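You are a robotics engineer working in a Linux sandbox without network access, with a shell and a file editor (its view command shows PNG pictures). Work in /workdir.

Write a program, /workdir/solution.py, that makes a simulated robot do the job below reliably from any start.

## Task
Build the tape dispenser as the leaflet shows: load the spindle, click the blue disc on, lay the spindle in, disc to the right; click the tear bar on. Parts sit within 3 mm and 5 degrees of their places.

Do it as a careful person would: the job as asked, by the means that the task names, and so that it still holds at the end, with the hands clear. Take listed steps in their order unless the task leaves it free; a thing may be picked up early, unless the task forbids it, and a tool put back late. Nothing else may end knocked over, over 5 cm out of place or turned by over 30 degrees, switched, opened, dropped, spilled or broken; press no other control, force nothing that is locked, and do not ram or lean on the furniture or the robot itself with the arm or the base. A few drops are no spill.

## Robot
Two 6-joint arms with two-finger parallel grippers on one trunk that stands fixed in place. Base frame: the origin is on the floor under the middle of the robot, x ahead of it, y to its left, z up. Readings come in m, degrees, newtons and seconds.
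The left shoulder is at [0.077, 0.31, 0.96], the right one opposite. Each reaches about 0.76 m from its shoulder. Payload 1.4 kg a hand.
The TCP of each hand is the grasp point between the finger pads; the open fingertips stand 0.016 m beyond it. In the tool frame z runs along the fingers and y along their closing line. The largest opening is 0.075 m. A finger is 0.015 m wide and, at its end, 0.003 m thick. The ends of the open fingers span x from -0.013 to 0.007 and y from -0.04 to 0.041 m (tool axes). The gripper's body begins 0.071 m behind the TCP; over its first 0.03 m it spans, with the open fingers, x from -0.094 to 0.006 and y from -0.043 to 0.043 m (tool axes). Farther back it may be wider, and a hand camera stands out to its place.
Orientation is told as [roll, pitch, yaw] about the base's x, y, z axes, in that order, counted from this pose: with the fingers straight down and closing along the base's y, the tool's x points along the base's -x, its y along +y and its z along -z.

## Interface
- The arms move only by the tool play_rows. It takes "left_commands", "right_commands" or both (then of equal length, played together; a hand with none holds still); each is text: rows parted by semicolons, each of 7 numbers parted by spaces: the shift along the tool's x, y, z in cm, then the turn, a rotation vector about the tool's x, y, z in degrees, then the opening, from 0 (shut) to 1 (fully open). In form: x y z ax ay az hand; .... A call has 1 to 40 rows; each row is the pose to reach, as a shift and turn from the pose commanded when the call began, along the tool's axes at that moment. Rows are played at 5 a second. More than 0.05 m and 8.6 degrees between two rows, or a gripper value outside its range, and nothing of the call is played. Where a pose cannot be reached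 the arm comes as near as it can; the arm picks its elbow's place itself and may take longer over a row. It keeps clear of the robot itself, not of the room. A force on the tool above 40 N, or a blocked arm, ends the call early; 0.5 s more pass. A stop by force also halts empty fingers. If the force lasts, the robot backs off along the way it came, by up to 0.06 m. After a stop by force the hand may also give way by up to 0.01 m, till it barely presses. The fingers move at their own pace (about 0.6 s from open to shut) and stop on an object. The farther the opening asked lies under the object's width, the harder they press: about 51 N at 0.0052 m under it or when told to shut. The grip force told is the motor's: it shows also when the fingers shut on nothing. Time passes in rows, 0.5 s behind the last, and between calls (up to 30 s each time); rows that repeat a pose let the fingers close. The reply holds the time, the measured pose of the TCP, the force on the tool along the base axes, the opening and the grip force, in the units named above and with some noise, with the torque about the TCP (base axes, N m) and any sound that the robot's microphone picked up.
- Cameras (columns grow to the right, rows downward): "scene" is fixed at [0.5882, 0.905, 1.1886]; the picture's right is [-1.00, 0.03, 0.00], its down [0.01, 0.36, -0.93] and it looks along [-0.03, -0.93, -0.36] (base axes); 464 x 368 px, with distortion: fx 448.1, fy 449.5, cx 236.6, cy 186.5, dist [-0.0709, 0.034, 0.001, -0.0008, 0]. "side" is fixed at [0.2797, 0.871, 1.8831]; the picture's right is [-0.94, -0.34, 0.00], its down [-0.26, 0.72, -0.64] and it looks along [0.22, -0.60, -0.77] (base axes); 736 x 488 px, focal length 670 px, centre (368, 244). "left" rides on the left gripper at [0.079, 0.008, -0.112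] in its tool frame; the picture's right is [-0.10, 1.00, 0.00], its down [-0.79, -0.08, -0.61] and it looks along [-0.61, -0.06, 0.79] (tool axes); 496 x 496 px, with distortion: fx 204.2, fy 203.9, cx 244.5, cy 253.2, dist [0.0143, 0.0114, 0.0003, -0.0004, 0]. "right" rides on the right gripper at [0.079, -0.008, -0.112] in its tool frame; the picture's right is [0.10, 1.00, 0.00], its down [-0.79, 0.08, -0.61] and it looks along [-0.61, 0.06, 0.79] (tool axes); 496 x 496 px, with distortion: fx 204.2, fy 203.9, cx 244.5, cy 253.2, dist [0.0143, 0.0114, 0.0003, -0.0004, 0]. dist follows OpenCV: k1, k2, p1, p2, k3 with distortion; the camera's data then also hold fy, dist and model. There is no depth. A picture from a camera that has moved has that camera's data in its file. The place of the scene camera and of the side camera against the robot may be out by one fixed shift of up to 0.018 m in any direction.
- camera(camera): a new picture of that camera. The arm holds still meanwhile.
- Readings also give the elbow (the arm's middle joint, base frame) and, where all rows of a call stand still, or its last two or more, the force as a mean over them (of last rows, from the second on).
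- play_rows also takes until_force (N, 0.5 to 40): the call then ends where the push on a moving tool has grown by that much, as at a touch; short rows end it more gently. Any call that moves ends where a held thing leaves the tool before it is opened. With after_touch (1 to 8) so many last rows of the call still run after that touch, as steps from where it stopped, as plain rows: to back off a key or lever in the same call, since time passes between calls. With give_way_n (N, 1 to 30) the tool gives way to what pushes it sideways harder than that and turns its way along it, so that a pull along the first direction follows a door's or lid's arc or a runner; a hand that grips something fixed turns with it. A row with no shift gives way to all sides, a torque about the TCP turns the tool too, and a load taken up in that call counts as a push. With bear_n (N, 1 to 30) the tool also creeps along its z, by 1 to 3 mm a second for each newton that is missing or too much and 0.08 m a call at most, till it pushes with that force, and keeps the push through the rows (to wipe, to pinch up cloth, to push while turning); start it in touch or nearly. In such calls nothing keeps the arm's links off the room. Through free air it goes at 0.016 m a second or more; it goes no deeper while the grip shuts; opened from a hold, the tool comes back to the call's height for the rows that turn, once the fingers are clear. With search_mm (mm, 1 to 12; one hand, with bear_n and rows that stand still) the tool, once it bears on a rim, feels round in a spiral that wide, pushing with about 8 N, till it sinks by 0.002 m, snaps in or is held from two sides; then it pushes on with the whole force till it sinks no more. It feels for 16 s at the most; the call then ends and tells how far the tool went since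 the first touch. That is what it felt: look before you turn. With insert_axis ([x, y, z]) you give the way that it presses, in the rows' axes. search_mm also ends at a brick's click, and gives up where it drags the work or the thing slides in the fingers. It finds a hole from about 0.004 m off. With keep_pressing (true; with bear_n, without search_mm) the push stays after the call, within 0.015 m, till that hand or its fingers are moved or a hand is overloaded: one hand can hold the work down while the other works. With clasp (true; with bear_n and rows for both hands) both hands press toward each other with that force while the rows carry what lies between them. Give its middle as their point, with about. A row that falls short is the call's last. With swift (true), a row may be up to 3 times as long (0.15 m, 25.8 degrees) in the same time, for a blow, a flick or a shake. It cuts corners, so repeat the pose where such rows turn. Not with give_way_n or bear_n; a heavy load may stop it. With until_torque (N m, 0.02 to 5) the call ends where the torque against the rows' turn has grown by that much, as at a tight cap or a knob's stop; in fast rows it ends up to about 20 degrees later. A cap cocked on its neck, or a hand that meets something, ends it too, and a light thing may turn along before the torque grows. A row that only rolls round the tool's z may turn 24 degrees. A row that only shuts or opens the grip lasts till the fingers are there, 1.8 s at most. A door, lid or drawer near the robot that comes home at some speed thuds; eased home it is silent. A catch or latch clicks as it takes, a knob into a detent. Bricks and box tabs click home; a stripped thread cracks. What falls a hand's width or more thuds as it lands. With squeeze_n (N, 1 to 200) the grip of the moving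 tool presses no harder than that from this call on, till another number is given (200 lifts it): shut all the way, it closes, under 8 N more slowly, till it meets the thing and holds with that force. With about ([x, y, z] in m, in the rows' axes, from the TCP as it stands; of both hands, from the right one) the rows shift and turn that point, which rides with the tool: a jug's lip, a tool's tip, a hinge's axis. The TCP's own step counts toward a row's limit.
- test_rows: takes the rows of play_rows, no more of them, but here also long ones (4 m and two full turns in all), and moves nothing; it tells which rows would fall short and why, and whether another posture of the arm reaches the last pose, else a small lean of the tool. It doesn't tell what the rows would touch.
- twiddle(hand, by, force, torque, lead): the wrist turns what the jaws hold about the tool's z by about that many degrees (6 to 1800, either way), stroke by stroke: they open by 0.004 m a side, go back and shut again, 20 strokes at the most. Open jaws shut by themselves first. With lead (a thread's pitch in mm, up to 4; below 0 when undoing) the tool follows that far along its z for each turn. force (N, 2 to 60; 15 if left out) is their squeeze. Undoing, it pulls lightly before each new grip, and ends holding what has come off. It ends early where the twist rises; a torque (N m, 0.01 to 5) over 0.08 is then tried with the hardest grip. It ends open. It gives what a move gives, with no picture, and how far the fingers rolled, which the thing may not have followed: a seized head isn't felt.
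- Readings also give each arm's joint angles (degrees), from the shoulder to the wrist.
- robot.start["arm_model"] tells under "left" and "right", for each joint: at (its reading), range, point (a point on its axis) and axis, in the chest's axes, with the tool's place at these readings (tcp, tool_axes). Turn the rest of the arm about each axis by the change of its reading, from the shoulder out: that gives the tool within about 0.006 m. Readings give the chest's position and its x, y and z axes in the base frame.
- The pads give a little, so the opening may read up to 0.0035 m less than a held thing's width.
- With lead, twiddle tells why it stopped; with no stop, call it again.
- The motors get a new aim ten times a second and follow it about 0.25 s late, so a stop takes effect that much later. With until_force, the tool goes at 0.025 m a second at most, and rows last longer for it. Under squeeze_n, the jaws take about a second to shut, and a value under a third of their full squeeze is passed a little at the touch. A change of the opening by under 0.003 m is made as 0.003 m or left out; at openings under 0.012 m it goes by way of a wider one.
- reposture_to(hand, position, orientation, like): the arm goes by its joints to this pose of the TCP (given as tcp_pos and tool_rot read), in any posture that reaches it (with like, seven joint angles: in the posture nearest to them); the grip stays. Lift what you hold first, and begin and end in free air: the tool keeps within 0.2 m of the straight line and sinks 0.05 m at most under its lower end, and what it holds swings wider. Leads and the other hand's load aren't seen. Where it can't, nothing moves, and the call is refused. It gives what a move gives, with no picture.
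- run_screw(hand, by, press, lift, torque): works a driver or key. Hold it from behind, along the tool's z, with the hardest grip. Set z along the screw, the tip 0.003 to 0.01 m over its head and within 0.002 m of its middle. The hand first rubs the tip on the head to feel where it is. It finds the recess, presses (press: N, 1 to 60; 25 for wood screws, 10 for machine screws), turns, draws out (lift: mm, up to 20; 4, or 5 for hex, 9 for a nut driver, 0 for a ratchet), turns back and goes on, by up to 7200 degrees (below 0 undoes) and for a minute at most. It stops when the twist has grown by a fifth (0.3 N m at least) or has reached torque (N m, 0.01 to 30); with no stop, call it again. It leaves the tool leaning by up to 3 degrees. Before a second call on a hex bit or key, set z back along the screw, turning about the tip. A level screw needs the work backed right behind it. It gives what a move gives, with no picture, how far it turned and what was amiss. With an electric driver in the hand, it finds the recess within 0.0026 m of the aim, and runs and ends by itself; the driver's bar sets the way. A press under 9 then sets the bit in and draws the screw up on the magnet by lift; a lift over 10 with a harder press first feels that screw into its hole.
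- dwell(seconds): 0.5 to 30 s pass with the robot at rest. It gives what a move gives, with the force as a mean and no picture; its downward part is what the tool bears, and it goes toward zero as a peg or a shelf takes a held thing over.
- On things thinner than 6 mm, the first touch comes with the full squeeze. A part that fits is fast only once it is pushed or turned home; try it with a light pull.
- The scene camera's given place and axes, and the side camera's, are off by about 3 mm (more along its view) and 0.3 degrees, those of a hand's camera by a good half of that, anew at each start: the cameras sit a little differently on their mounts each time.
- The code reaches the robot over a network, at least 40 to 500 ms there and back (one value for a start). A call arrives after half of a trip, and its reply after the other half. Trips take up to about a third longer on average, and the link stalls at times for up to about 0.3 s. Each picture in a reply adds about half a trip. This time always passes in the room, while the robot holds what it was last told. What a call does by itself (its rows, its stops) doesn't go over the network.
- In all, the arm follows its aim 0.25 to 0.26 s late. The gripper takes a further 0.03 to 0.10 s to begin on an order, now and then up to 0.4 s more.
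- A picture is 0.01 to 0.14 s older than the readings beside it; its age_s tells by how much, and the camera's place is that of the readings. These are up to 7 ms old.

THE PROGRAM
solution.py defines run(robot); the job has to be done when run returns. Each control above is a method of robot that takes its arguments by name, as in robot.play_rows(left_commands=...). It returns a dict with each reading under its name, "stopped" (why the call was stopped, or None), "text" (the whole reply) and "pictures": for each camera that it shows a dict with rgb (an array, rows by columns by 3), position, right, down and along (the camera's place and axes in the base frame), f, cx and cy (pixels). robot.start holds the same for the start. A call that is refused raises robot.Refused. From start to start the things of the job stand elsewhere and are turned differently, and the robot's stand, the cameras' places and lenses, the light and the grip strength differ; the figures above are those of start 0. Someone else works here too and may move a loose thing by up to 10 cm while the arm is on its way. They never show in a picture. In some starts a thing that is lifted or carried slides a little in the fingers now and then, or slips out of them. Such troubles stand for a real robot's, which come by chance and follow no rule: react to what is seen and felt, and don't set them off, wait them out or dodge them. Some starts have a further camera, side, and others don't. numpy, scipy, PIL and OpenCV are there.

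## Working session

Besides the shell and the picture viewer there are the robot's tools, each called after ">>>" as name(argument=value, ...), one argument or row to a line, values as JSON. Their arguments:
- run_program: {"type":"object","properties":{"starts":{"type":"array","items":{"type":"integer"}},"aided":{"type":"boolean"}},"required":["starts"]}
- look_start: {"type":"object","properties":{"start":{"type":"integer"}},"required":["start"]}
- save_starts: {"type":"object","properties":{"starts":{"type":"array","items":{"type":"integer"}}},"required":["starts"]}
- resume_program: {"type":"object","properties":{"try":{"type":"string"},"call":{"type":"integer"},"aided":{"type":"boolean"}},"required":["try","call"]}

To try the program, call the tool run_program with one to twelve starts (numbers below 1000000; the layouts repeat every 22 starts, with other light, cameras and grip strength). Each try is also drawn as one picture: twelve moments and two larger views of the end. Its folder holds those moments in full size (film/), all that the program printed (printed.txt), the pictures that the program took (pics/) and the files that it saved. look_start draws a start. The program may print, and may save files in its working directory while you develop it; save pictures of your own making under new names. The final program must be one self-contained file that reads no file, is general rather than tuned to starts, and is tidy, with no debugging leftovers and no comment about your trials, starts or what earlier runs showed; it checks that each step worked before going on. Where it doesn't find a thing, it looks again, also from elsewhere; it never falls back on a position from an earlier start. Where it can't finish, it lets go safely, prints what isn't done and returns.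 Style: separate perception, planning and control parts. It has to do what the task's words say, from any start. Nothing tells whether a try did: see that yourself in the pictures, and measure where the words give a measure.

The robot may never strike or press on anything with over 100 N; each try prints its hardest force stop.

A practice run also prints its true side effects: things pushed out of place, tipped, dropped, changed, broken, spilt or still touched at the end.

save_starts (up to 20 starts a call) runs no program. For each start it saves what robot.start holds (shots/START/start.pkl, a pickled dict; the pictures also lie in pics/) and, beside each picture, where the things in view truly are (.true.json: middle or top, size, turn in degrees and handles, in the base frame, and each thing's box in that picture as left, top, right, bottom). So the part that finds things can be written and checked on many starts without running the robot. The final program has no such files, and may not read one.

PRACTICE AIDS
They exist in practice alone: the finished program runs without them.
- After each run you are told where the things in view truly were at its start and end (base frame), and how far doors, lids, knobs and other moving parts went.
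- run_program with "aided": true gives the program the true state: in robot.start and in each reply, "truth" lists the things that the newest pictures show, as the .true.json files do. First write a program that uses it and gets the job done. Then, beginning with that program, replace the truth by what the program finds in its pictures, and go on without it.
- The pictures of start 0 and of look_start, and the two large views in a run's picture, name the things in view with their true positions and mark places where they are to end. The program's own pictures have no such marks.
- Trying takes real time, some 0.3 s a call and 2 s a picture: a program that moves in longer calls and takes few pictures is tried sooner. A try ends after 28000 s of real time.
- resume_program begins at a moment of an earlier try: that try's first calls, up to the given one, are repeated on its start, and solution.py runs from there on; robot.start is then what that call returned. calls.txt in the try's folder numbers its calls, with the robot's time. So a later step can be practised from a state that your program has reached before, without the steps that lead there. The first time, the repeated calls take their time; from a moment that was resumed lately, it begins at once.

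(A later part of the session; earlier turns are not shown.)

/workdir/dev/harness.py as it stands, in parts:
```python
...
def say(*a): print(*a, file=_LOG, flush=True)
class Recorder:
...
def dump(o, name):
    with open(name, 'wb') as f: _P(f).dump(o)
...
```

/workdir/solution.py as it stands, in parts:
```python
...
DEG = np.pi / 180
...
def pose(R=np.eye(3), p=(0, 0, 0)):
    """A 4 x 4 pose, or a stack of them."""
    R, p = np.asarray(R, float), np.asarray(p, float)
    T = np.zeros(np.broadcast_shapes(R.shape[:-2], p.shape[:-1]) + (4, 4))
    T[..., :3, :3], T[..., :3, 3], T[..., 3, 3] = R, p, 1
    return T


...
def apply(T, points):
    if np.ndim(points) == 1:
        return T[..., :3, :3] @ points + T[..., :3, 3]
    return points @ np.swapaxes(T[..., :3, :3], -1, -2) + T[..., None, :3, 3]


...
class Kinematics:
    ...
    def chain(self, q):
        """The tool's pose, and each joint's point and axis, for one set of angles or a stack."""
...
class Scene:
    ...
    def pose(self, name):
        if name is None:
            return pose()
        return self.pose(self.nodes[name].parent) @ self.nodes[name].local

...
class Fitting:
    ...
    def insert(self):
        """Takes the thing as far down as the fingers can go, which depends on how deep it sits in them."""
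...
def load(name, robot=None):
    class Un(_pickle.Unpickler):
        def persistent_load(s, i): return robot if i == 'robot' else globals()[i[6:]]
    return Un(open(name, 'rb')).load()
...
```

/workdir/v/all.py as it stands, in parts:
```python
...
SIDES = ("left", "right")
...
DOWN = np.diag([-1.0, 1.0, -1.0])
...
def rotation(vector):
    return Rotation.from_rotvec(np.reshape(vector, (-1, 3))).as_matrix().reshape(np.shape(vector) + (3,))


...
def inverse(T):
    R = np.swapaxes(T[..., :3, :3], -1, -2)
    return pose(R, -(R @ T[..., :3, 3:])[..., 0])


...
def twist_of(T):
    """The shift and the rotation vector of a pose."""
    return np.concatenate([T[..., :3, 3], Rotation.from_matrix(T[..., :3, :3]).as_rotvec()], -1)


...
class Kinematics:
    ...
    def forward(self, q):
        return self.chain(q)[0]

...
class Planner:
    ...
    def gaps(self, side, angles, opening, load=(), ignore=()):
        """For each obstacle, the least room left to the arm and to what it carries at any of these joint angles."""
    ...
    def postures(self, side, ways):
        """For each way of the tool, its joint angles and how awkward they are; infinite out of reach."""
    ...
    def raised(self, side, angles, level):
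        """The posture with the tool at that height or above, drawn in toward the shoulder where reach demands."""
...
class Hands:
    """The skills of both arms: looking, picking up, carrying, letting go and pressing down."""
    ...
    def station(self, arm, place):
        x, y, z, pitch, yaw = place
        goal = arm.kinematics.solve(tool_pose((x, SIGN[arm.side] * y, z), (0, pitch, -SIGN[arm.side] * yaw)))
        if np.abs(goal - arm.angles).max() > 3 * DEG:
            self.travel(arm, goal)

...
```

```bash
cd /workdir; cat src/i_job.py; cat dev/harness.py dev/full.py dev/build.sh dev/sum.sh dev/ed.py
```

```text
# Each step by its seat: what it is, and the parts that may go there.
STEPS = {
    "socket": ("stand the spindle in its socket", ("spindle",)),
    "left slot": ("stand a side plate in the left slot", PLATES),
    "right slot": ("stand a side plate in the right slot", PLATES),
    "red roll": ("put the red roll on the spindle", ("red roll",)),
    "spacer": ("put the spacer on the spindle", ("spacer",)),
    "yellow roll": ("put the yellow roll on the spindle", ("yellow roll",)),
    "boss": ("click the blue disc on", ("disc",)),
    "notches": ("lay the spindle in, disc to the right", ("spindle",)),
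    "ridge": ("click the tear bar on", ("tear bar",)),
}
CLICKING = ("disc", "tear bar")


class Job:
    """Always works at the first step that the scene shows to be undone."""

    ATTEMPTS = 12

    def __init__(self, robot):
        self.robot, self.hands = robot, Hands(robot)
        self.scene, self.planner = self.hands.scene, self.hands.planner
        self.clicked, self.attempts, self.taps = set(), Counter(), Counter()

    def occupant(self, step):
        """The part that has entered the step's seat, if any."""
        scene, seat = self.scene, SEATS[step]
        for name in STEPS[step][1]:
            if name in scene.found - self.hands.missed and scene.nodes[name].parent not in SIDES and entered(scene, name, seat):
                if scene.nodes[name].parent != seat.parent:
                    scene.attach(name, seat.parent)
                return name
        return None

    def done(self, step):
        name = self.occupant(step)
        if name is None:
            return step == "socket" and "disc" in self.clicked
        return seated(self.scene, name, SEATS[step]) and (name in self.clicked or name not in CLICKING)

    def undone(self):
        return [step for step in STEPS if not self.done(step)]

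    def bar_goes_first(self):
        """Whether the tear bar has to be set on its ridge now, since the laid-in spindle would wall that in."""
        waiting = self.scene.nodes["spindle"].parent in ("table", "roll board") and not self.occupant("ridge")
        return waiting and self.planner.walled_in("tear bar", SEATS["ridge"], "spindle", SEATS["notches"])

    def advance(self, step):
        """Does the next thing that the step needs."""
        hands, click = self.hands, step in ("boss", "ridge")
        if step == "notches" and self.bar_goes_first():
            step = "ridge"
        lost = {SEATS[step].parent, *STEPS[step][1]} & (KINDS.keys() - self.scene.known() | hands.missed)
        name = self.occupant(step)
        if lost:
            hands.survey(lost)
        elif name in TAP_POINTS and self.taps[name] < 3:
            self.taps[name] += 1
            with self.listening(name):
                hands.tap(name, SEATS[step], click and name not in self.clicked)
        elif STEPS[step][1] is PLATES and self.occupant("notches"):
            raise Setback("the spindle lies on the plates")
        else:
            self.bring(step, click)

    @contextmanager
    def listening(self, name):
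        """Notes whether the thing clicks meanwhile."""
        before = sum(arm.clicks for arm in self.hands.arms.values())
        try:
            yield
        finally:
            if name in CLICKING and sum(arm.clicks for arm in self.hands.arms.values()) > before:
                self.clicked.add(name)

    def plan(self, step):
        """Which part to take, how, and where to: into the step's seat or to a stopover."""
        hands, names, plans = self.hands, set(STEPS[step][1]), []
        spare = [SEATS["right slot"]] if step == "left slot" and not self.occupant("right slot") else []
        if step == "right slot":
            names.discard(self.occupant("left slot"))
        loads = {hands.held(arm)[0]: arm for arm in hands.arms.values() if hands.held(arm)}
        for name in sorted(names & {self.occupant(step)} or names & set(loads) or names):
            family = GRIPS["reel" if step == "notches" else name]
            holds = [hands.hold(loads[name])] if name in loads else self.planner.pickings(name, family)
            plans.append((name, *self.planner.transfer(name, family, SEATS[step], holds, spare)))
        name, hold, place = min(plans, key=lambda plan: plan[1].cost)
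        for other in loads:
            if other != name or hold is NO_HOLD:
                return other, *self.planner.stopover(other, [hands.hold(loads[other])])
        return name, hold, place

    def bring(self, step, click):
        hands, (name, hold, place) = self.hands, self.plan(step)
        self.taps[name] = 0
        if hold is NO_HOLD:
            self.scene.loosen(name, spread(3, 6))
            hands.survey([name], views=4)
            raise Setback(f"found no way to take the {name}")
        arm = hands.arms[hold.side] if hands.held(hands.arms[hold.side]) else hands.pick(name, hold)
        fitting = hands.hover(hands.use(arm.side), place)
        with self.listening(name):
            fitting.insert()
        if click and place is SEATS[step] and name not in self.clicked:
            with self.listening(name), suppress(Setback):
                arm.press(fitting.tool(-MM))
            if name not in self.clicked:
                raise Setback(f"the {name} doesn't click")
        hands.release(fitting)

    def attempt(self, action, *arguments):
        """Runs an action; if it meets a setback, says so and frees the hands."""
        try:
            action(*arguments)
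        except (Setback, self.robot.Refused) as setback:
            print("Setback:", setback)
            with suppress(Setback, self.robot.Refused):
                self.hands.recover()

    def build(self):
        while (undone := self.undone()) and self.attempts[undone[0]] < self.ATTEMPTS:
            self.attempts[undone[0]] += 1
            self.attempt(self.advance, undone[0])

    def clear(self, arm):
        """Puts down what the arm still holds and parks it."""
        hands = self.hands
        for name in hands.held(arm)[:1]:
            hold, place = self.planner.stopover(name, [hands.hold(arm)])
            if hold is NO_HOLD:
                raise Setback(f"found no place to put the {name} down")
            fitting = hands.hover(hands.use(arm.side), place)
            fitting.insert()
            hands.release(fitting)
        arm.opening = FULL_OPENING
        hands.station(arm, hands.PARK)

    def run(self):
        self.attempt(self.hands.survey, KINDS, 4)
        self.build()
        if not self.undone():
            self.attempt(self.hands.survey, ("base", "spindle", "tear bar", *PLATES), 2)
            self.build()
        for arm in 2 * list(self.hands.arms.values()):
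            self.attempt(self.clear, arm)
        undone = [STEPS[step][0] for step in self.undone()]
        print("Not done: " + "; ".join(undone) if undone else "The tape dispenser is built.")


def run(robot):
    Job(robot).run()


# ---- development harness ----
import pickle as _pickle, time as _time, traceback as _tb, os as _os, sys as _sys, io as _io
np.set_printoptions(precision=1, suppress=True, linewidth=200)
_U = np.array([1000] * 3 + [1 / DEG] * 3)
_LOG = open('dev.txt', 'w')
def say(*a): print(*a, file=_LOG, flush=True)
class Recorder:
    def __init__(s, robot, first=0):
        s._r = robot; s.start = robot.start; s.Refused = robot.Refused; s.n = first; s.truth = {}; s.last = None
    def __getattr__(s, name):
        f = getattr(s._r, name)
        def call(**kw):
            s.n += 1
            try: rep = f(**kw)
            except s.Refused as e:
                say(s.n, name, 'REFUSED', e); raise
            s.last = rep
            if name == 'camera': s.truth = rep.get('truth') or {}
            else:
                extra = {k: v for k, v in rep.items() if not k.startswith(('left', 'right', 'chest', 'text', 'truth', 'pictures', 'time_s', 'stops so far', 'stopped ')) and v}
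                if extra: say('   !', s.n, str(extra).split(' (the readings')[0])
            return rep
        return call
_CLASSES = {}
class _P(_pickle.Pickler):
    def persistent_id(s, o):
        if isinstance(o, Recorder): return 'robot'
        if isinstance(o, type) and globals().get(o.__name__) is o and o.__module__ == Scene.__module__: return 'class ' + o.__name__
    def reducer_override(s, o):
        if not isinstance(o, (type, Recorder)) and globals().get(type(o).__name__) is type(o) and type(o).__module__ == Scene.__module__:
            if isinstance(o, tuple): return type(o), tuple(o)
            import copyreg; return copyreg._reconstructor, (type(o), object, None), dict(vars(o))
        return NotImplemented
def dump(o, name):
    with open(name, 'wb') as f: _P(f).dump(o)
def load(name, robot=None):
    class Un(_pickle.Unpickler):
        def persistent_load(s, i): return robot if i == 'robot' else globals()[i[6:]]
    return Un(open(name, 'rb')).load()
def checkpoint(H, tag, **more):
    dump((H, more), 'ck_%03d.pkl' % H.robot.n); say('CHECKPOINT', H.robot.n, tag)
_look = Hands.look
def _dev_look(self, arm, *wanted, **kw):
    _os.makedirs('looks', exist_ok=True); before = _io.BytesIO(); _P(before).dump(self.scene); t = _time.time()
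    L = _look(self, arm, *wanted, **kw); n = self.robot.n
    dump((before.getvalue(), self.robot.last['pictures'][arm.side], arm.side, wanted, self.scene, self.robot.truth), 'looks/%03d.pkl' % n)
    sup = {m: L.fit.support(self.scene.riders(m)) for m in (*wanted, *self.held(arm)[:1]) if m in self.scene.found} if len(wanted) < 4 else {}
    say('%3d look %s %.1fs' % (n, arm.side[0], _time.time() - t), ' '.join('%s %d/%.2f' % (m, len(v), v.mean() if len(v) else 0) for m, v in sup.items()), 'MISSED %s' % L.missed if L.missed else '',
        *[truth_of(self, m) for m in (self.held(arm) or wanted)[:1]])
    return L
Hands.look = _dev_look
_move = Arm.move
def _dev_move(self, corners, *a, **k):
    try: return _move(self, corners, *a, **k)
    finally:
        say('%3d move %s' % (self.robot.n, self.side[0]), 'at', self.pose[:3, 3] * 1000, 'miss', self.miss(self.scene.hand_at(self.side, corners[-1])) * _U, 'F', self.force, 'w %.1f' % (self.width * 1000))
Arm.move = _dev_move
def off(H, name, parent, goal):
    sc = H.scene; T = sc.relative(name, parent); G = sc.pose(parent)
    d = twist_of(inverse(goal) @ T); R = goal[:3, :3]; sd = np.sqrt(np.diag(sc.uncertainty(name, parent)))
    return 'off %s sd %s' % (np.r_[R @ d[:3], R @ d[3:]] * _U, sd * _U)
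def true(H, word): return [(t['centre'], t['yaw'], t['tilt']) for t in (H.robot.truth['things'] if isinstance(H.robot.truth, dict) and H.robot.truth else H.robot.truth) if t['name'] == word]
def resume(robot, run, n):
    import glob
    robot = Recorder(robot, n); H, more = load(glob.glob('/workdir/runs/%s*/ck_%03d.pkl' % (run, n))[0], robot); return H, more
def brief(rep): return ' / '.join(l for l in rep['text'].split('\n') if not l.startswith(('left', 'right', 'chest', 'truth')))[:600]
def inspect(H, arm, name, point, views, at=(0.40, 0.0, 0.97)):
    """Holds a point of the thing in front of the other hand's camera. views: (azimuth, elevation, range) of the camera."""
    sc = H.scene; other = H.arms[SIDES[arm.side == 'left']]; at = np.array(at)
    T = pose(p=at - apply(sc.pose(name), np.array(point) * MM)) @ arm.pose; H.travel(arm, sc.angles_for(arm.side, T))
    own = apply(arm.pose, hand_spheres(arm.width)[:, :3]); rad = hand_spheres(arm.width)[:, 3]
    own = np.r_[own, apply(sc.pose(name), KINDS[name].outline)]; rad = np.r_[rad, np.zeros(len(KINDS[name].outline))]
    S = hand_spheres(FULL_OPENING); other.synchronise()
    for az, el, r in views:
        d = rotation(az * SIGN[other.side] * DEG * Z) @ np.array([np.cos(el * DEG), 0, np.sin(el * DEG)]); best = (-9, None)
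        for spin, off_axis in product(range(0, 360, 15), (20, 30, 38)):
            cam = pose(frame(-d, Z, (2, 1)), at + r * d) @ turn(Z, spin) @ turn(X, -off_axis); tool = cam @ inverse(sc.mounts[other.side])
            q = sc.angles_for(other.side, tool); P = apply(tool, S[:, :3])
            gap = (np.linalg.norm(P[:, None] - own, axis=2) - rad - S[:, 3:]).min()
            score = min(other.kinematics.margin(q) / 15, gap / 0.04, min(H.planner.gaps(other.side, q[None], FULL_OPENING).values()) / 0.03)
            if score > best[0]: best = score, q, tool
        say('inspect', az, el, r, best[0])
        if best[0] > 0.4:
            other.glide([sc.angles_for(other.side, pose(p=0.08 * d) @ best[2])]); other.glide([best[1]]); H.look(other); other.glide([sc.angles_for(other.side, pose(p=0.08 * d) @ best[2])])
    H.station(other, H.PARK)

_go = Fitting.go; _flook = Fitting.look
def _fit_say(f, tag):
    d = twist_of(f.scene.relative(f.name, f.seat.parent) @ inverse(f.goal)); say('%3d   %s' % (f.arm.robot.n, tag), 'off', f.offset() * 1000, 'rot', d[3:] / DEG, 'F', f.arm.force)
def _dev_go(f, height, *a, **k):
    Arm.move = _move
    try: _go(f, height, *a, **k)
    finally: Arm.move = _dev_move; _fit_say(f, 'go %.1f' % (height * 1000))
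def _dev_flook(f):
    _flook(f); _fit_say(f, 'seen')
Fitting.go = _dev_go; Fitting.look = _dev_flook
_QUIET = [True]
def _dev_move(self, corners, *a, **k):
    try: return _move(self, corners, *a, **k)
    finally:
        if not _QUIET[0]: say('%3d move %s' % (self.robot.n, self.side[0]), 'at', self.pose[:3, 3] * 1000, 'miss', self.miss(self.scene.hand_at(self.side, corners[-1])) * _U, 'F', self.force, 'w %.1f' % (self.width * 1000))
Arm.move = _dev_move
_PEEK = [False]; _WORD = {'first plate': 'side plate', 'second plate': 'side plate', 'spindle': 'tape spindle', 'red roll': 'red tape roll', 'yellow roll': 'yellow tape roll', 'spacer': 'spacer ring', 'disc': 'blue end disc', 'tear bar': 'tear bar'}

def truth_of(H, name):
    sc = H.scene; tr = H.robot.truth; tr = tr['things'] if isinstance(tr, dict) and tr else tr
    if name not in _WORD or name not in sc.found: return ''
    T = sc.pose(name); mid = apply(T, np.array([0, 0, 0.0075]) if name == 'tear bar' else KINDS[name].shape.middle)
    t = min((t for t in tr if t['name'] == _WORD[name]), key=lambda t: np.linalg.norm(t['centre'] - mid), default=None)
    return '' if t is None else 'true-est %s low %.0f tilt %s/%.0f' % ((t['centre'] - mid) * 1000, t['foot_top_z'][0] * 1000, t['tilt'], angle_between(T[:3, 2], Z))


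_advance = Job.advance
def _dev_advance(J, step):
    J.attempts[step] -= 1; checkpoint(J.hands, 'STEP %s #%d t=%.0fs' % (step, J.attempts[step], _time.time() - _T0), job=J); J.attempts[step] += 1
    _advance(J, step)
Job.advance = _dev_advance; _T0 = _time.time()
_plan = Job.plan
def _dev_plan(J, step):
    name, hold, place = r = _plan(J, step)
    say('PLAN', name, hold.side, 'cost %.1f' % hold.cost, hold.side and 'pitch %.0f w %.0f' % (angle_between(hold.grip.tool[:3, 2], -Z), hold.grip.width * 1000), '' if place is SEATS[step] or place is None else 'via %s %s' % (place.parent, place.local[:3, 3] * 1000))
    return r
Job.plan = _dev_plan
_inspect = Hands.inspect
def _dev_inspect(H, arm, name, seat, goal, height):
    _put = H.scene.put
    def put(n, parent, local, dev):
        if local is goal: say('INSPECT', name, off(H, name, seat.parent, goal))
        _put(n, parent, local, dev)
    H.scene.put = put
    _l = H.look
    def look(*a, **k):
        del H.scene.put, H.look
        r = _l(*a, **k); H.scene.put = put; return r
    H.look = look
    try: _inspect(H, arm, name, seat, goal, height)
    finally:
        for o, k in ((H.scene, 'put'), (H, 'look')): vars(o).pop(k, None)
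    if not (H.scene.built_in(name) and seated(H.scene, name, seat)): say('INSPECT not snapped', name, H.scene.nodes[name].parent, off(H, name, seat.parent, goal))
Hands.inspect = _dev_inspect
_recover = Hands.recover
def _dev_recover(H): say('SETBACK', _sys.exc_info()[1]); _recover(H)
Hands.recover = _dev_recover
_press = Arm.press
def _dev_press(arm, tool):
    _QUIET[0] = False
    try: _press(arm, tool)
    finally: _QUIET[0] = True
Arm.press = _dev_press
def resume_job(robot, run, n):
    H, more = resume(robot, run, n); J = more['job']; _survey = H.survey
    J.build()
    if not J.undone(): J.attempt(H.survey, ("base", "spindle", "tear bar", *PLATES), 2); J.build()
    for arm in 2 * list(H.arms.values()): J.attempt(J.clear, arm)
    print('undone', J.undone())
def run(robot):
    Job.ATTEMPTS = 5; Fitting.TRIES = 6
    try: Job(Recorder(robot)).run()
    except Exception: _tb.print_exc()
    say('END t=%.0fs' % (_time.time() - _T0))
#!/bin/bash
cd /workdir; cat src/*.py ${1:+dev/harness.py dev/$1} > solution.py; python -m py_compile solution.py
#!/bin/bash
for R in /workdir/runs/$1*; do echo "== $R"; grep -v '^Setback' $R/printed.txt | tail -8 | cut -c1-100; grep -E 'CHECKPOINT|PLAN|SETBACK|INSPECT|  ! |END|REFUSED' $R/dev.txt | sed -e 's/CHECKPOINT /#/; s/STEP //; s/ sd \[.*//; s/INSPECT /I /; s/  */ /g; s/ t=[0-9]*s//; s/PLAN //; s/cost //; s/pitch /p/; s/ w /w/; s/ (the readings.*//; s/; the commanded.*//; s/\[ /[/' | awk '/^#/{printf "\n"} {printf "%s | ", $0}' | cut -c1-${2:-260}; echo; done
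import glob
def sub(f,a,b,n=1):
    p=glob.glob('/workdir/src/'+f+'*')[0]; s=open(p).read(); assert a in s,a; assert n==0 or s.count(a)==n,(s.count(a),a); open(p,'w').write(s.replace(a,b))
def between(f,a,b,new):
    p=glob.glob('/workdir/src/'+f+'*')[0]; s=open(p).read(); i=s.index(a); j=s.index(b,i+1) if b else len(s); open(p,'w').write(s[:i]+new+s[j:])
```

```bash
cd /workdir; ls runs | tail -12; dev/sum.sh 027_start28 220; dev/sum.sh 027_start26 220 | head -30
```

```text
024_start3
025_start3
026_start0
026_start1
027_start22
027_start23
027_start24
027_start26
027_start27
027_start28
027_start29
027_start30
== /workdir/runs/027_start28
The tape dispenser is built.

#14 left slot #0 | second plate right 3.4 p45w8  | I second plate off [-0.1 0.3 0.9 0.3 -0.6 0.1] | 
#50 right slot #0 | first plate right 1.0 p30w8  | I not snapped first plate base off [-0.1 0.4 3.8 -0.2 3.5 0.1] | 
#78 right slot #1 | I first plate off [0. -0.2 1. -0.1 0.1 0.4] | 
#87 red roll #0 | red roll left 4.5 p10w10  | I not snapped red roll spindle off [-0. 0.7 2.8 -0.5 -0.4 -0. ] | 
#113 red roll #1 | I red roll off [0.5 -0.2 1.4 0.1 0.3 0. ] | 
#120 spacer #0 | spacer left 6.1 p30w8  | I spacer off [0.1 0.1 1.2 -0.6 -0.6 -0. ] | 
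#145 yellow roll #0 | yellow roll left 5.0 p30w10  | I yellow roll off [-0.2 -0.2 0.2 -0.2 0. 0. ] | 
#174 boss #0 | disc right 3.6 p40w42  |  ! 220 {'heard': 'snap'} | I disc off [0. 0.2 -0.1 0.3 -0. -0. ] | 
#224 notches #0 | spindle right 5.1 p40w12  | I spindle off [0.9 0.3 -0.6 0.1 -0.1 0.4] | 
#254 ridge #0 | tear bar right 14.9 p70w70 via table [304.9 78.4 9. ] | I not snapped tear bar table off [-8.4 -14. 0.9 -154.7 89.6 -0.5] | 
#284 ridge #1 | tear bar left 7.0 p70w70  | SETBACK the tear bar has moved | 
#291 ridge #2 | tear bar left 6.5 p60w70  | SETBACK the tear bar has moved | 
#296 ridge #3 | tear bar right 1.7 p20w18  | SETBACK the tear bar has moved | 
#303 ridge #4 | tear bar left 6.9 p80w70  |  ! 334 {'heard': 'snap'} | I tear bar off [-0.1 -0.2 0.3 0.2 0.1 -0. ] | END | 

== /workdir/runs/027_start26
Not done: click the tear bar on

#14 socket #0 | spindle left 0.1 p10w12  | I not snapped spindle roll board off [-0.6 -0.1 9.6 -0.3 -0.1 0. ] | 
#45 left slot #0 | second plate right 7.7 p55w8  | I second plate off [0. 0.5 0.4 0.2 -0. 0.1] | 
#78 right slot #0 | first plate right 2.6 p35w8  | I first plate off [-0. 0.1 0.7 -0.2 -0.1 0.1] | 
#114 red roll #0 | red roll left 4.5 p10w10  | I red roll off [0.8 -0.1 0.4 -0.2 0. -0. ] | 
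#140 spacer #0 | spacer left 4.5 p0w8  | I not snapped spacer spindle off [-0.1 1.4 25.6 -9.3 -3.8 -0.2] | 
#160 spacer #1 | I not snapped spacer spindle off [0.1 1.4 24.3 -11.7 -0.8 -0.2] | 
#173 spacer #2 | I not snapped spacer spindle off [0.6 1.6 24.5 -11.6 4.9 0.2] | 
#185 spacer #3 | I spacer off [0.9 0.3 0.2 0.9 -2.2 -0. ] | 
#197 yellow roll #0 | yellow roll left 4.6 p10w10  | I not snapped yellow roll table off [0.3 0.8 -7.6 -0.1 0.4 -0. ] | 
#221 yellow roll #1 | yellow roll None inf None  | SETBACK found no way to take the yellow roll | 
#232 boss #0 | disc right 3.8 p40w42  |  ! 271 {'heard': 'snap'} | I disc off [-0.1 0.3 -0.3 0.1 -0.4 0. ] | 
#275 notches #0 | spindle right 5.5 p40w12  | I spindle off [0.2 -0.3 -0.7 0. 0.1 0.2] | 
#303 ridge #0 | tear bar left 12.2 p80w70  | 316 play_rows REFUSED row 1 steps farther than a row can; nothing moved | SETBACK row 1 steps farther than a row can; nothing moved | 
#317 ridge #1 | tear bar right 15.1 p90w70 via table [270. 109.8 9. ] | 318 play_rows REFUSED row 1 steps farther than a row can; nothing moved | SETBACK row 1 steps farther than a row can; nothing moved | 
#319 ridge #2 | tear bar right 15.1 p90w70 via table [270. 109.8 9. ] | 320 play_rows REFUSED row 1 steps farther than a row can; nothing moved | SETBACK row 1 steps farther than a row can; nothing moved | 
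#321 ridge #3 | tear bar right 15.1 p90w70 via table [270. 109.8 9. ] | 322 play_rows REFUSED row 1 steps farther than a row can; nothing moved | SETBACK row 1 steps farther than a row can; nothing moved | 
#323 ridge #4 | tear bar right 15.1 p90w70 via table [270. 109.8 9. ] | 324 play_rows REFUSED row 1 steps farther than a row can; nothing moved | SETBACK row 1 steps farther than a row can; nothing moved | 326 play_rows 
```

```bash
cd /workdir; sed -n '/CHECKPOINT 303/,/CHECKPOINT 319/p' runs/027_start26/dev.txt | cut -c1-220; sed -n '303,320p' runs/027_start26/calls.txt | cut -c1-330
```

```text
CHECKPOINT 303 STEP ridge #0 t=833s
PLAN tear bar left cost 12.2 pitch 80 w 70 
308 look l 0.8s tear bar 70/0.67  true-est [6.6 0.2 0.8] low 750 tilt 90/89
310 look l 0.7s tear bar 70/0.67  true-est [6.6 0.2 0.8] low 750 tilt 90/89
316 play_rows REFUSED row 1 steps farther than a row can; nothing moved
SETBACK row 1 steps farther than a row can; nothing moved
CHECKPOINT 317 STEP ridge #1 t=863s
PLAN tear bar right cost 15.1 pitch 90 w 70 via table [270.  109.8   9. ]
318 play_rows REFUSED row 1 steps farther than a row can; nothing moved
SETBACK row 1 steps farther than a row can; nothing moved
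CHECKPOINT 319 STEP ridge #2 t=869s
303 506.2 s camera
304 515.4 s play_rows
305 517.5 s play_rows
306 523.3 s play_rows
307 526.9 s play_rows
308 527.0 s camera
309 528.0 s play_rows
310 528.1 s camera
311 529.6 s play_rows
312 531.0 s play_rows
313 532.4 s play_rows
314 533.9 s play_rows
315 534.7 s play_rows
316 536.4 s play_rows
317 540.8 s play_rows
318 545.3 s play_rows
319 549.7 s play_rows
320 554.2 s play_rows
```

```bash
cd /workdir; export OMP_NUM_THREADS=1 OPENBLAS_NUM_THREADS=1; cat dev/t17.py | head -20; cat > /tmp/q.py <<'E'
import sys; sys.path.insert(0,'/workdir'); 
import os; os.chdir('/tmp')
from solution import *
import solution as S
for n in (303,317,319):
    H,more=S.load('/workdir/runs/027_start26/ck_%03d.pkl'%n)
    a=H.arms['left']; print(n,a.command/DEG,a.angles/DEG,a.preload/DEG,a.force,a.width, a.lag/DEG)
E
python /tmp/q.py
```

```text
from dl import *
R=rundir(sys.argv[1]); nm,seat=sys.argv[2:4]
for f in sorted(glob.glob(R+'/looks/*.pkl')):
    n=int(f[-7:-4])
    if not int(sys.argv[4])<=n<=int(sys.argv[5]): continue
    before,p,side,wanted,sc,tr=load(f); o,d,_=misfit(sc,nm,SEATS[seat]); print(n,side[0],sc.nodes[nm].parent,(o*1000).round(1),'%.1f'%d,end=' | ')
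303 [ 43.5  -9.5  96.2  85.6 -19.1  67.6] [ 43.2  -9.2  95.7  85.8 -18.6  67.3] [0. 0. 0. 0. 0. 0.] [2.1 1.9 1.8] 0.0749 [[-0.2 -0.3  0.3 -0.6 -0.6 -0.7]
 [ 0.3  0.1  0.4 -0.1  0.6  0.4]]
317 [-72.4  71.7  49.5  60.9   8.4  98.5] [-74.2  68.2  32.2  88.    7.5  97.2] [0. 0. 0. 0. 0. 0.] [-1.1  3.6  0.7] 0.0749 [[ 0.4  1.   1.2 -3.  -0.3 -0.3]
 [ 1.6  3.   3.  -1.4  1.3  1.4]]
319 [-72.4  71.7  49.5  60.9   8.4  98.5] [-74.2  68.2  32.4  87.9   7.5  97.2] [0. 0. 0. 0. 0. 0.] [-0.7  2.2  0.6] 0.0749 [[ 0.4  1.   1.2 -3.  -0.3 -0.3]
 [ 1.6  3.   3.  -1.4  1.3  1.4]]
```

```bash
cd /workdir; export OMP_NUM_THREADS=1 OPENBLAS_NUM_THREADS=1; cat > /tmp/q.py <<'E'
import sys; sys.path.insert(0,'/workdir'); 
import os; os.chdir('/tmp')
from solution import *
import solution as S, pickle, io
H,more=S.load('/workdir/runs/027_start26/ck_317.pkl')
a=H.arms['left']; k=a.kinematics
for q in (a.command,a.angles):
    T,p,ax=k.chain(q); print(T[:3,3]*1000, T[:3,2]); print(p*1000)
print(H.scene.pose('tear bar')[:3,3]*1000)
print(H.arms['right'].angles/DEG, H.arms['right'].kinematics.chain(H.arms['right'].angles)[1]*1000)
for n in (308,310):
    r=S.load('/workdir/runs/027_start26/looks/%03d.pkl'%n); sc=r[4]; print(n, sc.nodes['left joints'].angles/DEG, sc.pose('left')[:3,3]*1000)
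E
python /tmp/q.py; ls runs/027_start26/film
```

```text
[ 278.  -165.3  735.5] [ 0.1  0.1 -1. ]
[[  59.9  299.9  960. ]
 [  65.9  280.8  960. ]
 [ 141.7   42.  1043.1]
 [ 214.4 -187.5  967.7]
 [ 213.6 -184.9  893.8]
 [ 213.6 -184.9  893.8]]
[ 255.  -152.2  841. ] [ 0.1  0.2 -1. ]
[[  59.9  299.9  960. ]
 [  65.3  280.7  960. ]
 [ 132.    44.7 1057.9]
 [ 200.4 -197.7 1072.4]
 [ 197.4 -187.2  999.2]
 [ 197.4 -187.2  999.2]]
[ 273.8 -183.   758.2]
[-43.1  -9.7  96.1  85.1  19.  -66.6] [[  59.9 -300.1  960. ]
 [  74.5 -313.8  960. ]
 [  41.9 -283.2 1220.2]
 [ 217.6 -447.7 1295.8]
 [ 225.6 -455.3 1222.6]
 [ 225.6 -455.3 1222.6]]
308 [-74.3  66.5  39.7  73.6   6.8  96.2] [ 253.9 -185.4  820.9]
310 [-74.3  66.6  39.5  73.6   6.9  96.2] [ 254.3 -186.5  821.7]
00_0s.png
01_30s.png
02_56s.png
03_80s.png
04_112s.png
05_144s.png
06_195s.png
07_244s.png
08_306s.png
09_380s.png
10_469s.png
11_558s.png
```

```bash
cd /workdir; cat > dev/x_reach.py <<'E'
def run(robot):
    H = Hands(Recorder(robot)); rng = np.random.default_rng(1); out = []
    for side in SIDES: H.station(H.arms[side], H.PARK)
    arm = H.arms['left']; H.station(arm, H.LOOKOUTS[0]); k = arm.kinematics
    while len(out) < 700:
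        p = np.array([rng.uniform(0.18, 0.5), rng.uniform(-0.35, 0.5) if len(out) % 3 == 0 else rng.uniform(-0.35, 0.05), rng.uniform(0.765, 0.95)])
        R = rotation(rng.uniform(0, 2 * np.pi) * Z) @ rotation(rng.uniform(0, 70) * DEG * Y) @ rotation(rng.uniform(0, 2 * np.pi) * Z) @ DOWN
        T = pose(R, p); q, c = H.planner.postures('left', T[None, None]); q = q[0, 0]
        if not np.isfinite(c[0]) or min(v for n, v in H.planner.gaps('left', q[None], 0.03).items() if n != 'leaflet') <= 0: continue
        up = H.planner.raised('left', q, 1.0)
        path = np.r_[np.linspace(arm.command, up, 12)[1:], np.linspace(up, q, 5)[1:]]
        tw = twist_of(inverse(k.forward(arm.command)) @ k.forward(path))
        rows = np.c_[tw[:, :3] * 100, tw[:, 3:] / DEG, np.ones(len(path))]
        try: rep = robot.test_rows(left_commands=";".join(" ".join(f"{v:.4f}" for v in r) for r in rows))
        except robot.Refused as e: rep = {'text': 'REF ' + str(e)}
        out.append((q, T, path, rep['text']))
        if len(out) < 3: say(rep)
    _pickle.dump(out, open('reach.pkl', 'wb'))
E
dev/build.sh x_reach.py
```

```text
(no output)
```

>>> run_program(
  starts=[0],
)

```text
start 0: the program ran to its end; ended at 94 s after 705 calls; force stops 0; side effects: none; picture: runs/028_start0/film.png
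truly, at the start (base frame, m): dispenser base middle [0.514, -0.053, 0.798], turned -92.0 degrees; side plate middle [0.535, -0.192, 0.804], turned -90.0 degrees; side plate middle [0.535, -0.248, 0.804], turned -90.0 degrees; tape spindle middle [0.441, 0.104, 0.827], turned 88.0 degrees; red tape roll middle [0.433, 0.326, 0.773], turned -178.0 degrees; yellow tape roll middle [0.575, 0.317, 0.774], turned -59.0 degrees; spacer ring middle [0.565, 0.15, 0.771], turned -90.0 degrees; blue end disc middle [0.445, -0.22, 0.773], turned -90.0 degrees; tear bar middle [0.37, -0.22, 0.765], turned -90.0 degrees; tape roll board middle [0.5, 0.21, 0.772], turned -90.0 degrees; side plate board middle [0.465, -0.22, 0.762], turned -90.0 degrees
truly, at the end (base frame, m): dispenser base middle [0.514, -0.053, 0.798], turned -92.0 degrees; side plate middle [0.535, -0.192, 0.804], turned -90.0 degrees; side plate middle [0.535, -0.248, 0.804], turned -90.0 degrees; tape spindle middle [0.441, 0.104, 0.827], turned 88.0 degrees; red tape roll middle [0.433, 0.326, 0.773], turned -178.0 degrees; yellow tape roll middle [0.575, 0.317, 0.774], turned -59.0 degrees; spacer ring middle [0.565, 0.15, 0.771], turned -90.0 degrees; blue end disc middle [0.445, -0.22, 0.773], turned -90.0 degrees; tear bar middle [0.37, -0.22, 0.765], turned -90.0 degrees; tape roll board middle [0.5, 0.21, 0.772], turned -90.0 degrees; side plate board middle [0.465, -0.22, 0.762], turned -90.0 degrees
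```

```bash
cd /workdir; export OMP_NUM_THREADS=1 OPENBLAS_NUM_THREADS=1; cut -c1-700 runs/028_start0/dev.txt | head -5; cat > /tmp/q.py <<'E'
import pickle, numpy as np, re, collections
out=pickle.load(open('/workdir/runs/028_start0/reach.pkl','rb'))
c=collections.Counter(re.sub(r'-?[\d.]+','#',o[3])[:200] for o in out)
for k,v in c.most_common(12): print(v,k)
for o in [o for o in out if 'itself' in o[3] or 'robot' in o[3]][:3]: print(o[3][:600])
E
python /tmp/q.py
```

```text
{'stopped': None, 'text': 'left hand would fall short: row 8, 9, 10, 11, 12 (row 8: joint 4 at its end (1 is at the shoulder); short by 0.019 m and 12.0 degrees; another posture of the arm reaches the last pose)', 'left hand would fall short': 'row 8, 9, 10, 11, 12 (row 8: joint 4 at its end (1 is at the shoulder); short by 0.019 m and 12.0 degrees; another posture of the arm reaches the last pose)', 'pictures': {}}
{'stopped': None, 'text': 'every row is in reach', 'every row is in reach': '', 'pictures': {}}
611 every row is in reach
15 left hand would fall short: row # (row #: joint # at its end (# is at the shoulder); short by # m and # degrees; another posture of the arm reaches the last pose)
14 left hand would fall short: row # (row #: the arm would meet the robot's body; short by # m and # degrees; no clear posture reaches the last pose from here; it does with the tool turned by [#, #, #] d
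8 left hand would fall short: row #, #, #, # (row #: joint # at its end (# is at the shoulder); short by # m and # degrees; another posture of the arm reaches the last pose)
7 left hand would fall short: row #, # (row #: joint # at its end (# is at the shoulder); short by # m and # degrees; another posture of the arm reaches the last pose)
7 left hand would fall short: row #, #, #, #, #, #, # (row #: joint # at its end (# is at the shoulder); short by # m and # degrees; another posture of the arm reaches the last pose)
7 left hand would fall short: row #, #, #, #, #, # (row #: joint # at its end (# is at the shoulder); short by # m and # degrees; another posture of the arm reaches the last pose)
6 left hand would fall short: row #, #, #, #, #, #, #, # (row #: joint # at its end (# is at the shoulder); short by # m and # degrees; another posture of the arm reaches the last pose)
5 left hand would fall short: row #, #, # (row #: joint # at its end (# is at the shoulder); short by # m and # degrees; another posture of the arm reaches the last pose)
5 left hand would fall short: row #, #, #, #, #, #, #, #, # (row #: joint # at its end (# is at the shoulder); short by # m and # degrees; another posture of the arm reaches the last pose)
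4 left hand would fall short: row #, #, #, #, # (row #: joint # at its end (# is at the shoulder); short by # m and # degrees; another posture of the arm reaches the last pose)
2 left hand would fall short: row #, #, #, #, # (row #: joint # at its end (# is at the shoulder); short by # m and # degrees; no clear posture reaches the last pose from here; it does with the tool tur
left hand would fall short: row 15 (row 15: the arm would meet the robot's body; short by 0.025 m and 0.0 degrees; no clear posture reaches the last pose from here; it does with the tool turned by [-19.0, 22.0, -7.0] degrees about the base axes)
left hand would fall short: row 15 (row 15: the arm would meet the robot's body; short by 0.005 m and 0.0 degrees; no clear posture reaches the last pose from here; it does with the tool turned by [-4.0, 14.0, -1.0] degrees about the base axes)
left hand would fall short: row 15 (row 15: the arm would meet the robot's body; short by 0.013 m and 0.0 degrees; no clear posture reaches the last pose from here; it does with the tool turned by [3.0, 12.0, -9.0] degrees about the base axes)
```

```bash
cd /workdir; export OMP_NUM_THREADS=1 OPENBLAS_NUM_THREADS=1; cat > /tmp/q.py <<'E'
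import sys; sys.path.insert(0,'/workdir'); 
import os; os.chdir('/tmp')
from solution import *
import solution as S, pickle, re
H,more=S.load('/workdir/runs/027_start26/ck_317.pkl'); k=H.arms['left'].kinematics
out=pickle.load(open('/workdir/runs/028_start0/reach.pkl','rb'))
np.set_printoptions(precision=0)
bad=[o for o in out if 'meet' in o[3] or ('joint' not in o[3] and 'every' not in o[3])]
for q,T,path,t in bad:
    p=k.chain(q)[1]*1000; print(q/DEG,'el',p[2],'w',p[3],p[4],'tcp',T[:3,3]*1000,re.findall(r'row (\d+): the arm would meet (.{5,18});.*?by ([\d.]+)',t))
ok=[o for o in out if 'every' in o[3]]
ok.sort(key=lambda o:k.chain(o[0])[1][3,0])
print()
for q,T,path,t in [o for o in ok if o[0][0]<-45*DEG][:14]:
    p=k.chain(q)[1]*1000; print(q/DEG,'el',p[2],'w',p[3],p[4],'tcp',T[:3,3]*1000)
E
python /tmp/q.py
```

```text
[ 34. -14. 163.  18. -11. -53.] el [  23.  275. 1216.] w [ 169.  374. 1036.] [183. 383. 964.] tcp [227. 332. 806.] [('15', "the robot's body", '0.025')]
[-67.  28.  95.  55.  -1.   7.] el [ 116.  168. 1193.] w [ 210.  -52. 1112.] [ 211.  -56. 1038.] tcp [199. -23. 870.] [('15', "the robot's body", '0.005')]
[  3. -14. 165.  22. -40. 100.] el [  18.  297. 1217.] w [ 189.  308. 1031.] [199. 308. 958.] tcp [231. 237. 805.] [('15', "the robot's body", '0.013')]
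[ 33.  16. 144.  27.  -0. -25.] el [ 138.  351. 1214.] w [ 256.  428. 1004.] [248. 423. 931.] tcp [208. 373. 771.] [('15', "the robot's body", '0.016')]
[-61.  31. 118. -10. -52. 101.] el [ 136.  162. 1186.] w [ 221.    9. 1004.] [244. -33. 948.] tcp [ 199. -165.  848.] [('15', "the robot's body", '0.012')]
[-64.  28. 121.  25.  -1.  62.] el [ 123.  172. 1194.] w [ 202.   13. 1015.] [206.   7. 941.] tcp [235.  26. 773.] [('15', "the robot's body", '0.051')]
[ 44. -78. 161.  63. -32. -95.] el [-111.  133. 1014.] w [  58.  298. 1103.] [  87.  327. 1041.] tcp [224. 284. 945.] [('10', "the robot's body", '0.003')]
[ -52.   25.  130.   24.  -16. -113.] el [ 142.  196. 1199.] w [ 240.   71. 1003.] [241.  69. 929.] tcp [187.  -1. 781.] [('14', "the robot's body", '0.041')]
[ -45.   24.  126.   37.  -14. -109.] el [ 148.  211. 1202.] w [ 271.   86. 1020.] [265.  93. 947.] tcp [205.  39. 795.] [('15', "the robot's body", '0.006')]
[-66.  29. 122.   8.   2.  64.] el [ 119.  167. 1192.] w [ 190.    8. 1009.] [202. -17. 940.] tcp [260. -40. 780.] [('15', "the robot's body", '0.047')]
[-54.  30. 124. -12.  -0. -70.] el [ 150.  175. 1188.] w [244.  46. 993.] [271.   9. 934.] tcp [289. -87. 793.] [('15', "the robot's body", '0.006')]
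[-59.  19. 126.  21. -12.  57.] el [ 113.  211. 1210.] w [ 211.   46. 1046.] [221.  30. 975.] tcp [232.  14. 804.] [('15', "the robot's body", '0.012')]
[-71.  56.  75. -14.  23. -61.] el [ 137.   73. 1106.] w [ 210. -139.  989.] [ 231. -201.  954.] tcp [ 304. -323.  858.] [('15', "the robot's body", '0.022')]
[-65.  71.  43.  70. -24.  16.] el [ 173.   56. 1048.] w [ 277. -169. 1003.] [ 275. -164.  929.] tcp [ 202. -139.  775.] [('14', "the robot's body", '0.02')]
[-75.  60.  65.  37.  46. -16.] el [ 122.   60. 1093.] w [ 181. -169. 1005.] [ 187. -191.  934.] tcp [ 295. -163.  803.] [('15', "the robot's body", '0.023')]
[-68.  37. 110.  21.  15.  73.] el [ 126.  132. 1170.] w [194. -38. 996.] [200. -53. 924.] tcp [284. -39. 775.] [('15', "the robot's body", '0.057')]
[ -57.   12.  118.   55.   -2. -115.] el [ 101.  237. 1218.] w [ 226.   48. 1108.] [ 223.   53. 1034.] tcp [187.  23. 868.] [('15', "the robot's body", '0.004')]

[-88.  19. 111.  42.  58.   7.] el [  63.  195. 1210.] w [  69.  -32. 1102.] [  69.  -43. 1028.] tcp [213.  -8. 940.]
[-86.  -6. 131.  38.  48.  -7.] el [  59.  305. 1223.] w [  77.   71. 1130.] [  79.   50. 1059.] tcp [198.  68. 936.]
[-78.  20. 127. -18.  38. 106.] el [  82.  192. 1208.] w [ 120.   11. 1036.] [132. -45. 990.] tcp [ 283. -106.  933.]
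[-63.  -9. 161. -39. -18.  66.] el [  50.  320. 1221.] w [ 126.  170. 1032.] [ 157.  109. 1003.] tcp [213. -30. 920.]
[-77.  10. 118.  22.  30. -84.] el [  75.  236. 1220.] w [ 126.   12. 1117.] [ 135.  -24. 1053.] tcp [198. -90. 907.]
[-50. -23. 163. -26. -12.  14.] el [   6.  364. 1203.] w [ 136.  209. 1053.] [ 179.  157. 1022.] tcp [245.  40. 914.]
[-63. -16. 147.   5.   9.  34.] el [  37.  346. 1214.] w [ 138.  145. 1099.] [ 161.   99. 1046.] tcp [244.  45. 905.]
[-61. -15. 152. -12.  -4.  65.] el [  36.  342. 1215.] w [ 139.  159. 1075.] [ 168.  106. 1033.] tcp [256.  10. 921.]
[-77.  26. 108. -17.  31.  21.] el [  91.  167. 1197.] w [ 141.  -46. 1070.] [ 156. -110. 1037.] tcp [ 277. -185.  939.]
[-79.  40.  79.  31.  33.  29.] el [  97.  115. 1163.] w [ 145. -124. 1099.] [ 153. -161. 1035.] tcp [ 265. -171.  905.]
[-57. -21. 144.  23.   3. -27.] el [  20.  362. 1207.] w [ 150.  162. 1123.] [ 173.  128. 1062.] tcp [197.  71. 901.]
[-73.  11. 104.  60.  11.  45.] el [  80.  233. 1219.] w [ 150.   -4. 1168.] [ 152.  -10. 1095.] tcp [207.  25. 935.]
[-73.  12. 107.  51.  19.  51.] el [  81.  228. 1218.] w [ 151.   -5. 1151.] [ 155.  -17. 1078.] tcp [238.  10. 930.]
[-77.  35.  88.  11.   9.  79.] el [  99.  132. 1176.] w [ 152. -100. 1093.] [ 164. -152. 1042.] tcp [ 255. -241.  926.]
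```

```bash
cd /workdir; export OMP_NUM_THREADS=1 OPENBLAS_NUM_THREADS=1; cat > /tmp/q.py <<'E'
import sys; sys.path.insert(0,'/workdir'); 
import os; os.chdir('/tmp')
from solution import *
import solution as S, pickle, re
H,more=S.load('/workdir/runs/027_start26/ck_317.pkl'); k=H.arms['left'].kinematics
out=pickle.load(open('/workdir/runs/028_start0/reach.pkl','rb'))
np.set_printoptions(precision=0)
def pts(q):
    T,p,_=k.chain(q); return np.array([(p[2]+p[3])/2,p[3],p[4],apply(T,np.array([-.044,0,-.11])),apply(T,np.array([-.044,0,-.06])),T[:3,3],apply(T,np.array([.079,0,-.112]))])*1000
def d(P,fx=140,tz=925): return np.hypot(np.maximum(P[...,0]-fx,0),np.maximum(P[...,2]-tz,0))
bad=[o for o in out if 'row 15: the arm would meet' in o[3]]
ok=[o for o in out if 'every' in o[3]]
for o in bad: print(d(pts(o[0])), re.findall(r'by ([\d.]+)',o[3])[0], pts(o[0])[3:5,1])
D=np.array([d(pts(o[0])) for o in ok]); print(np.sort(D,0)[:8])
print(d(pts(H.arms['left'].angles)), d(pts(np.array([-74.3,66.6,39.5,73.6,6.9,96.2])*DEG)))
E
python /tmp/q.py
```

```text
[201. 115.  58.  59.  73.  87.  49.] 0.025 [381. 379.]
[229. 200. 134.  91.  71.  59.  64.] 0.005 [-59. -62.]
[199. 117.  67.  66.  73.  91.  92.] 0.013 [273. 241.]
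[193. 140. 108. 102.  97.  68.  39.] 0.016 [419. 415.]
[174. 114. 107.  77.  52.  59. 181.] 0.012 [ -74. -110.]
[181. 109.  68.  67.  68.  95. 138.] 0.051 [ 1. -4.]
[199. 162. 127. 111.  98.  65.  61.] 0.006 [88. 84.]
[176.  98.  63.  72.  81. 120. 151.] 0.047 [-36. -52.]
[175. 125. 131. 151. 168. 149.  36.] 0.006 [-19. -43.]
[204. 141.  95.  78.  75.  92. 135.] 0.012 [13. -3.]
[127.  94.  95. 127. 158. 164.  35.] 0.022 [-237. -269.]
[125.  90.  48.  89. 127. 155.  39.] 0.023 [-193. -195.]
[159.  90.  60.  77.  93. 143. 167.] 0.057 [-58. -62.]
[239. 202. 137.  94.  75.  47.  56.] 0.004 [56. 58.]
[[ 72.  67.  57.  50.  37.  41.  27.]
 [ 80.  72.  65.  62.  45.  41.  28.]
 [100.  75.  69.  74.  49.  41.  29.]
 [101.  79.  70.  75.  52.  43.  32.]
 [104.  82.  72.  78.  60.  43.  33.]
 [112.  85.  76.  78.  65.  44.  37.]
 [118.  86.  80.  80.  66.  44.  37.]
 [119.  87.  80.  81.  68.  46.  37.]]
[143. 159.  94.  65.  67. 115. 187.] [137. 142.  81.  66.  72. 122. 187.]
```

View /workdir/runs/027_start26/film/11_558s.png

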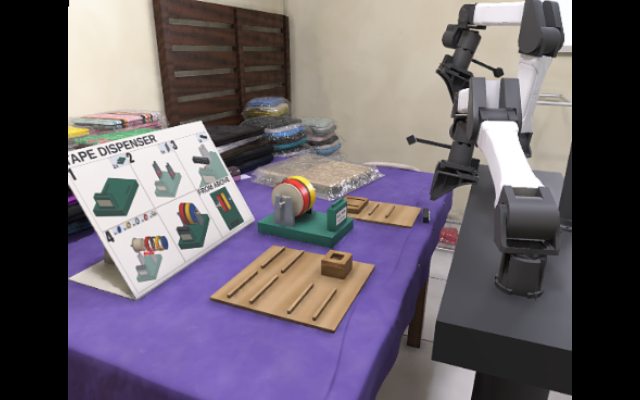

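```bash
cd /workdir; python - <<'E'
s=open('dev/x_reach.py').read()
s=s.replace("rng.uniform(0.18, 0.5), rng.uniform(-0.35, 0.5) if len(out) % 3 == 0 else rng.uniform(-0.35, 0.05), rng.uniform(0.765, 0.95)","rng.uniform(0.18, 0.33), rng.uniform(-0.35, 0.5), rng.uniform(0.76, 0.88)").replace("700","1500")
s=s.replace("        up = H.planner","        if k.chain(q)[1][4, 0] > 0.30 and T[0, 3] > 0.27: continue\n        up = H.planner")
open('dev/x_reach.py','w').write(s)
E
dev/build.sh x_reach.py
```

```text
(no output)
```

>>> run_program(
  starts=[0],
  aided=true,
)

```text
start 0: the program ran to its end; ended at 189 s after 1505 calls; force stops 0; side effects: none; picture: runs/029_start0/film.png
truly, at the start (base frame, m): dispenser base middle [0.514, -0.053, 0.798], turned -92.0 degrees; side plate middle [0.535, -0.192, 0.804], turned -90.0 degrees; side plate middle [0.535, -0.248, 0.804], turned -90.0 degrees; tape spindle middle [0.441, 0.104, 0.827], turned 88.0 degrees; red tape roll middle [0.433, 0.326, 0.773], turned -178.0 degrees; yellow tape roll middle [0.575, 0.317, 0.774], turned -59.0 degrees; spacer ring middle [0.565, 0.15, 0.771], turned -90.0 degrees; blue end disc middle [0.445, -0.22, 0.773], turned -90.0 degrees; tear bar middle [0.37, -0.22, 0.765], turned -90.0 degrees; tape roll board middle [0.5, 0.21, 0.772], turned -90.0 degrees; side plate board middle [0.465, -0.22, 0.762], turned -90.0 degrees
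truly, at the end (base frame, m): dispenser base middle [0.514, -0.053, 0.798], turned -92.0 degrees; side plate middle [0.535, -0.192, 0.804], turned -90.0 degrees; side plate middle [0.535, -0.248, 0.804], turned -90.0 degrees; tape spindle middle [0.441, 0.104, 0.827], turned 88.0 degrees; red tape roll middle [0.433, 0.326, 0.773], turned -178.0 degrees; yellow tape roll middle [0.575, 0.317, 0.774], turned -59.0 degrees; spacer ring middle [0.565, 0.15, 0.771], turned -90.0 degrees; blue end disc middle [0.445, -0.22, 0.773], turned -90.0 degrees; tear bar middle [0.37, -0.22, 0.765], turned -90.0 degrees; tape roll board middle [0.5, 0.21, 0.772], turned -90.0 degrees; side plate board middle [0.465, -0.22, 0.762], turned -90.0 degrees
```

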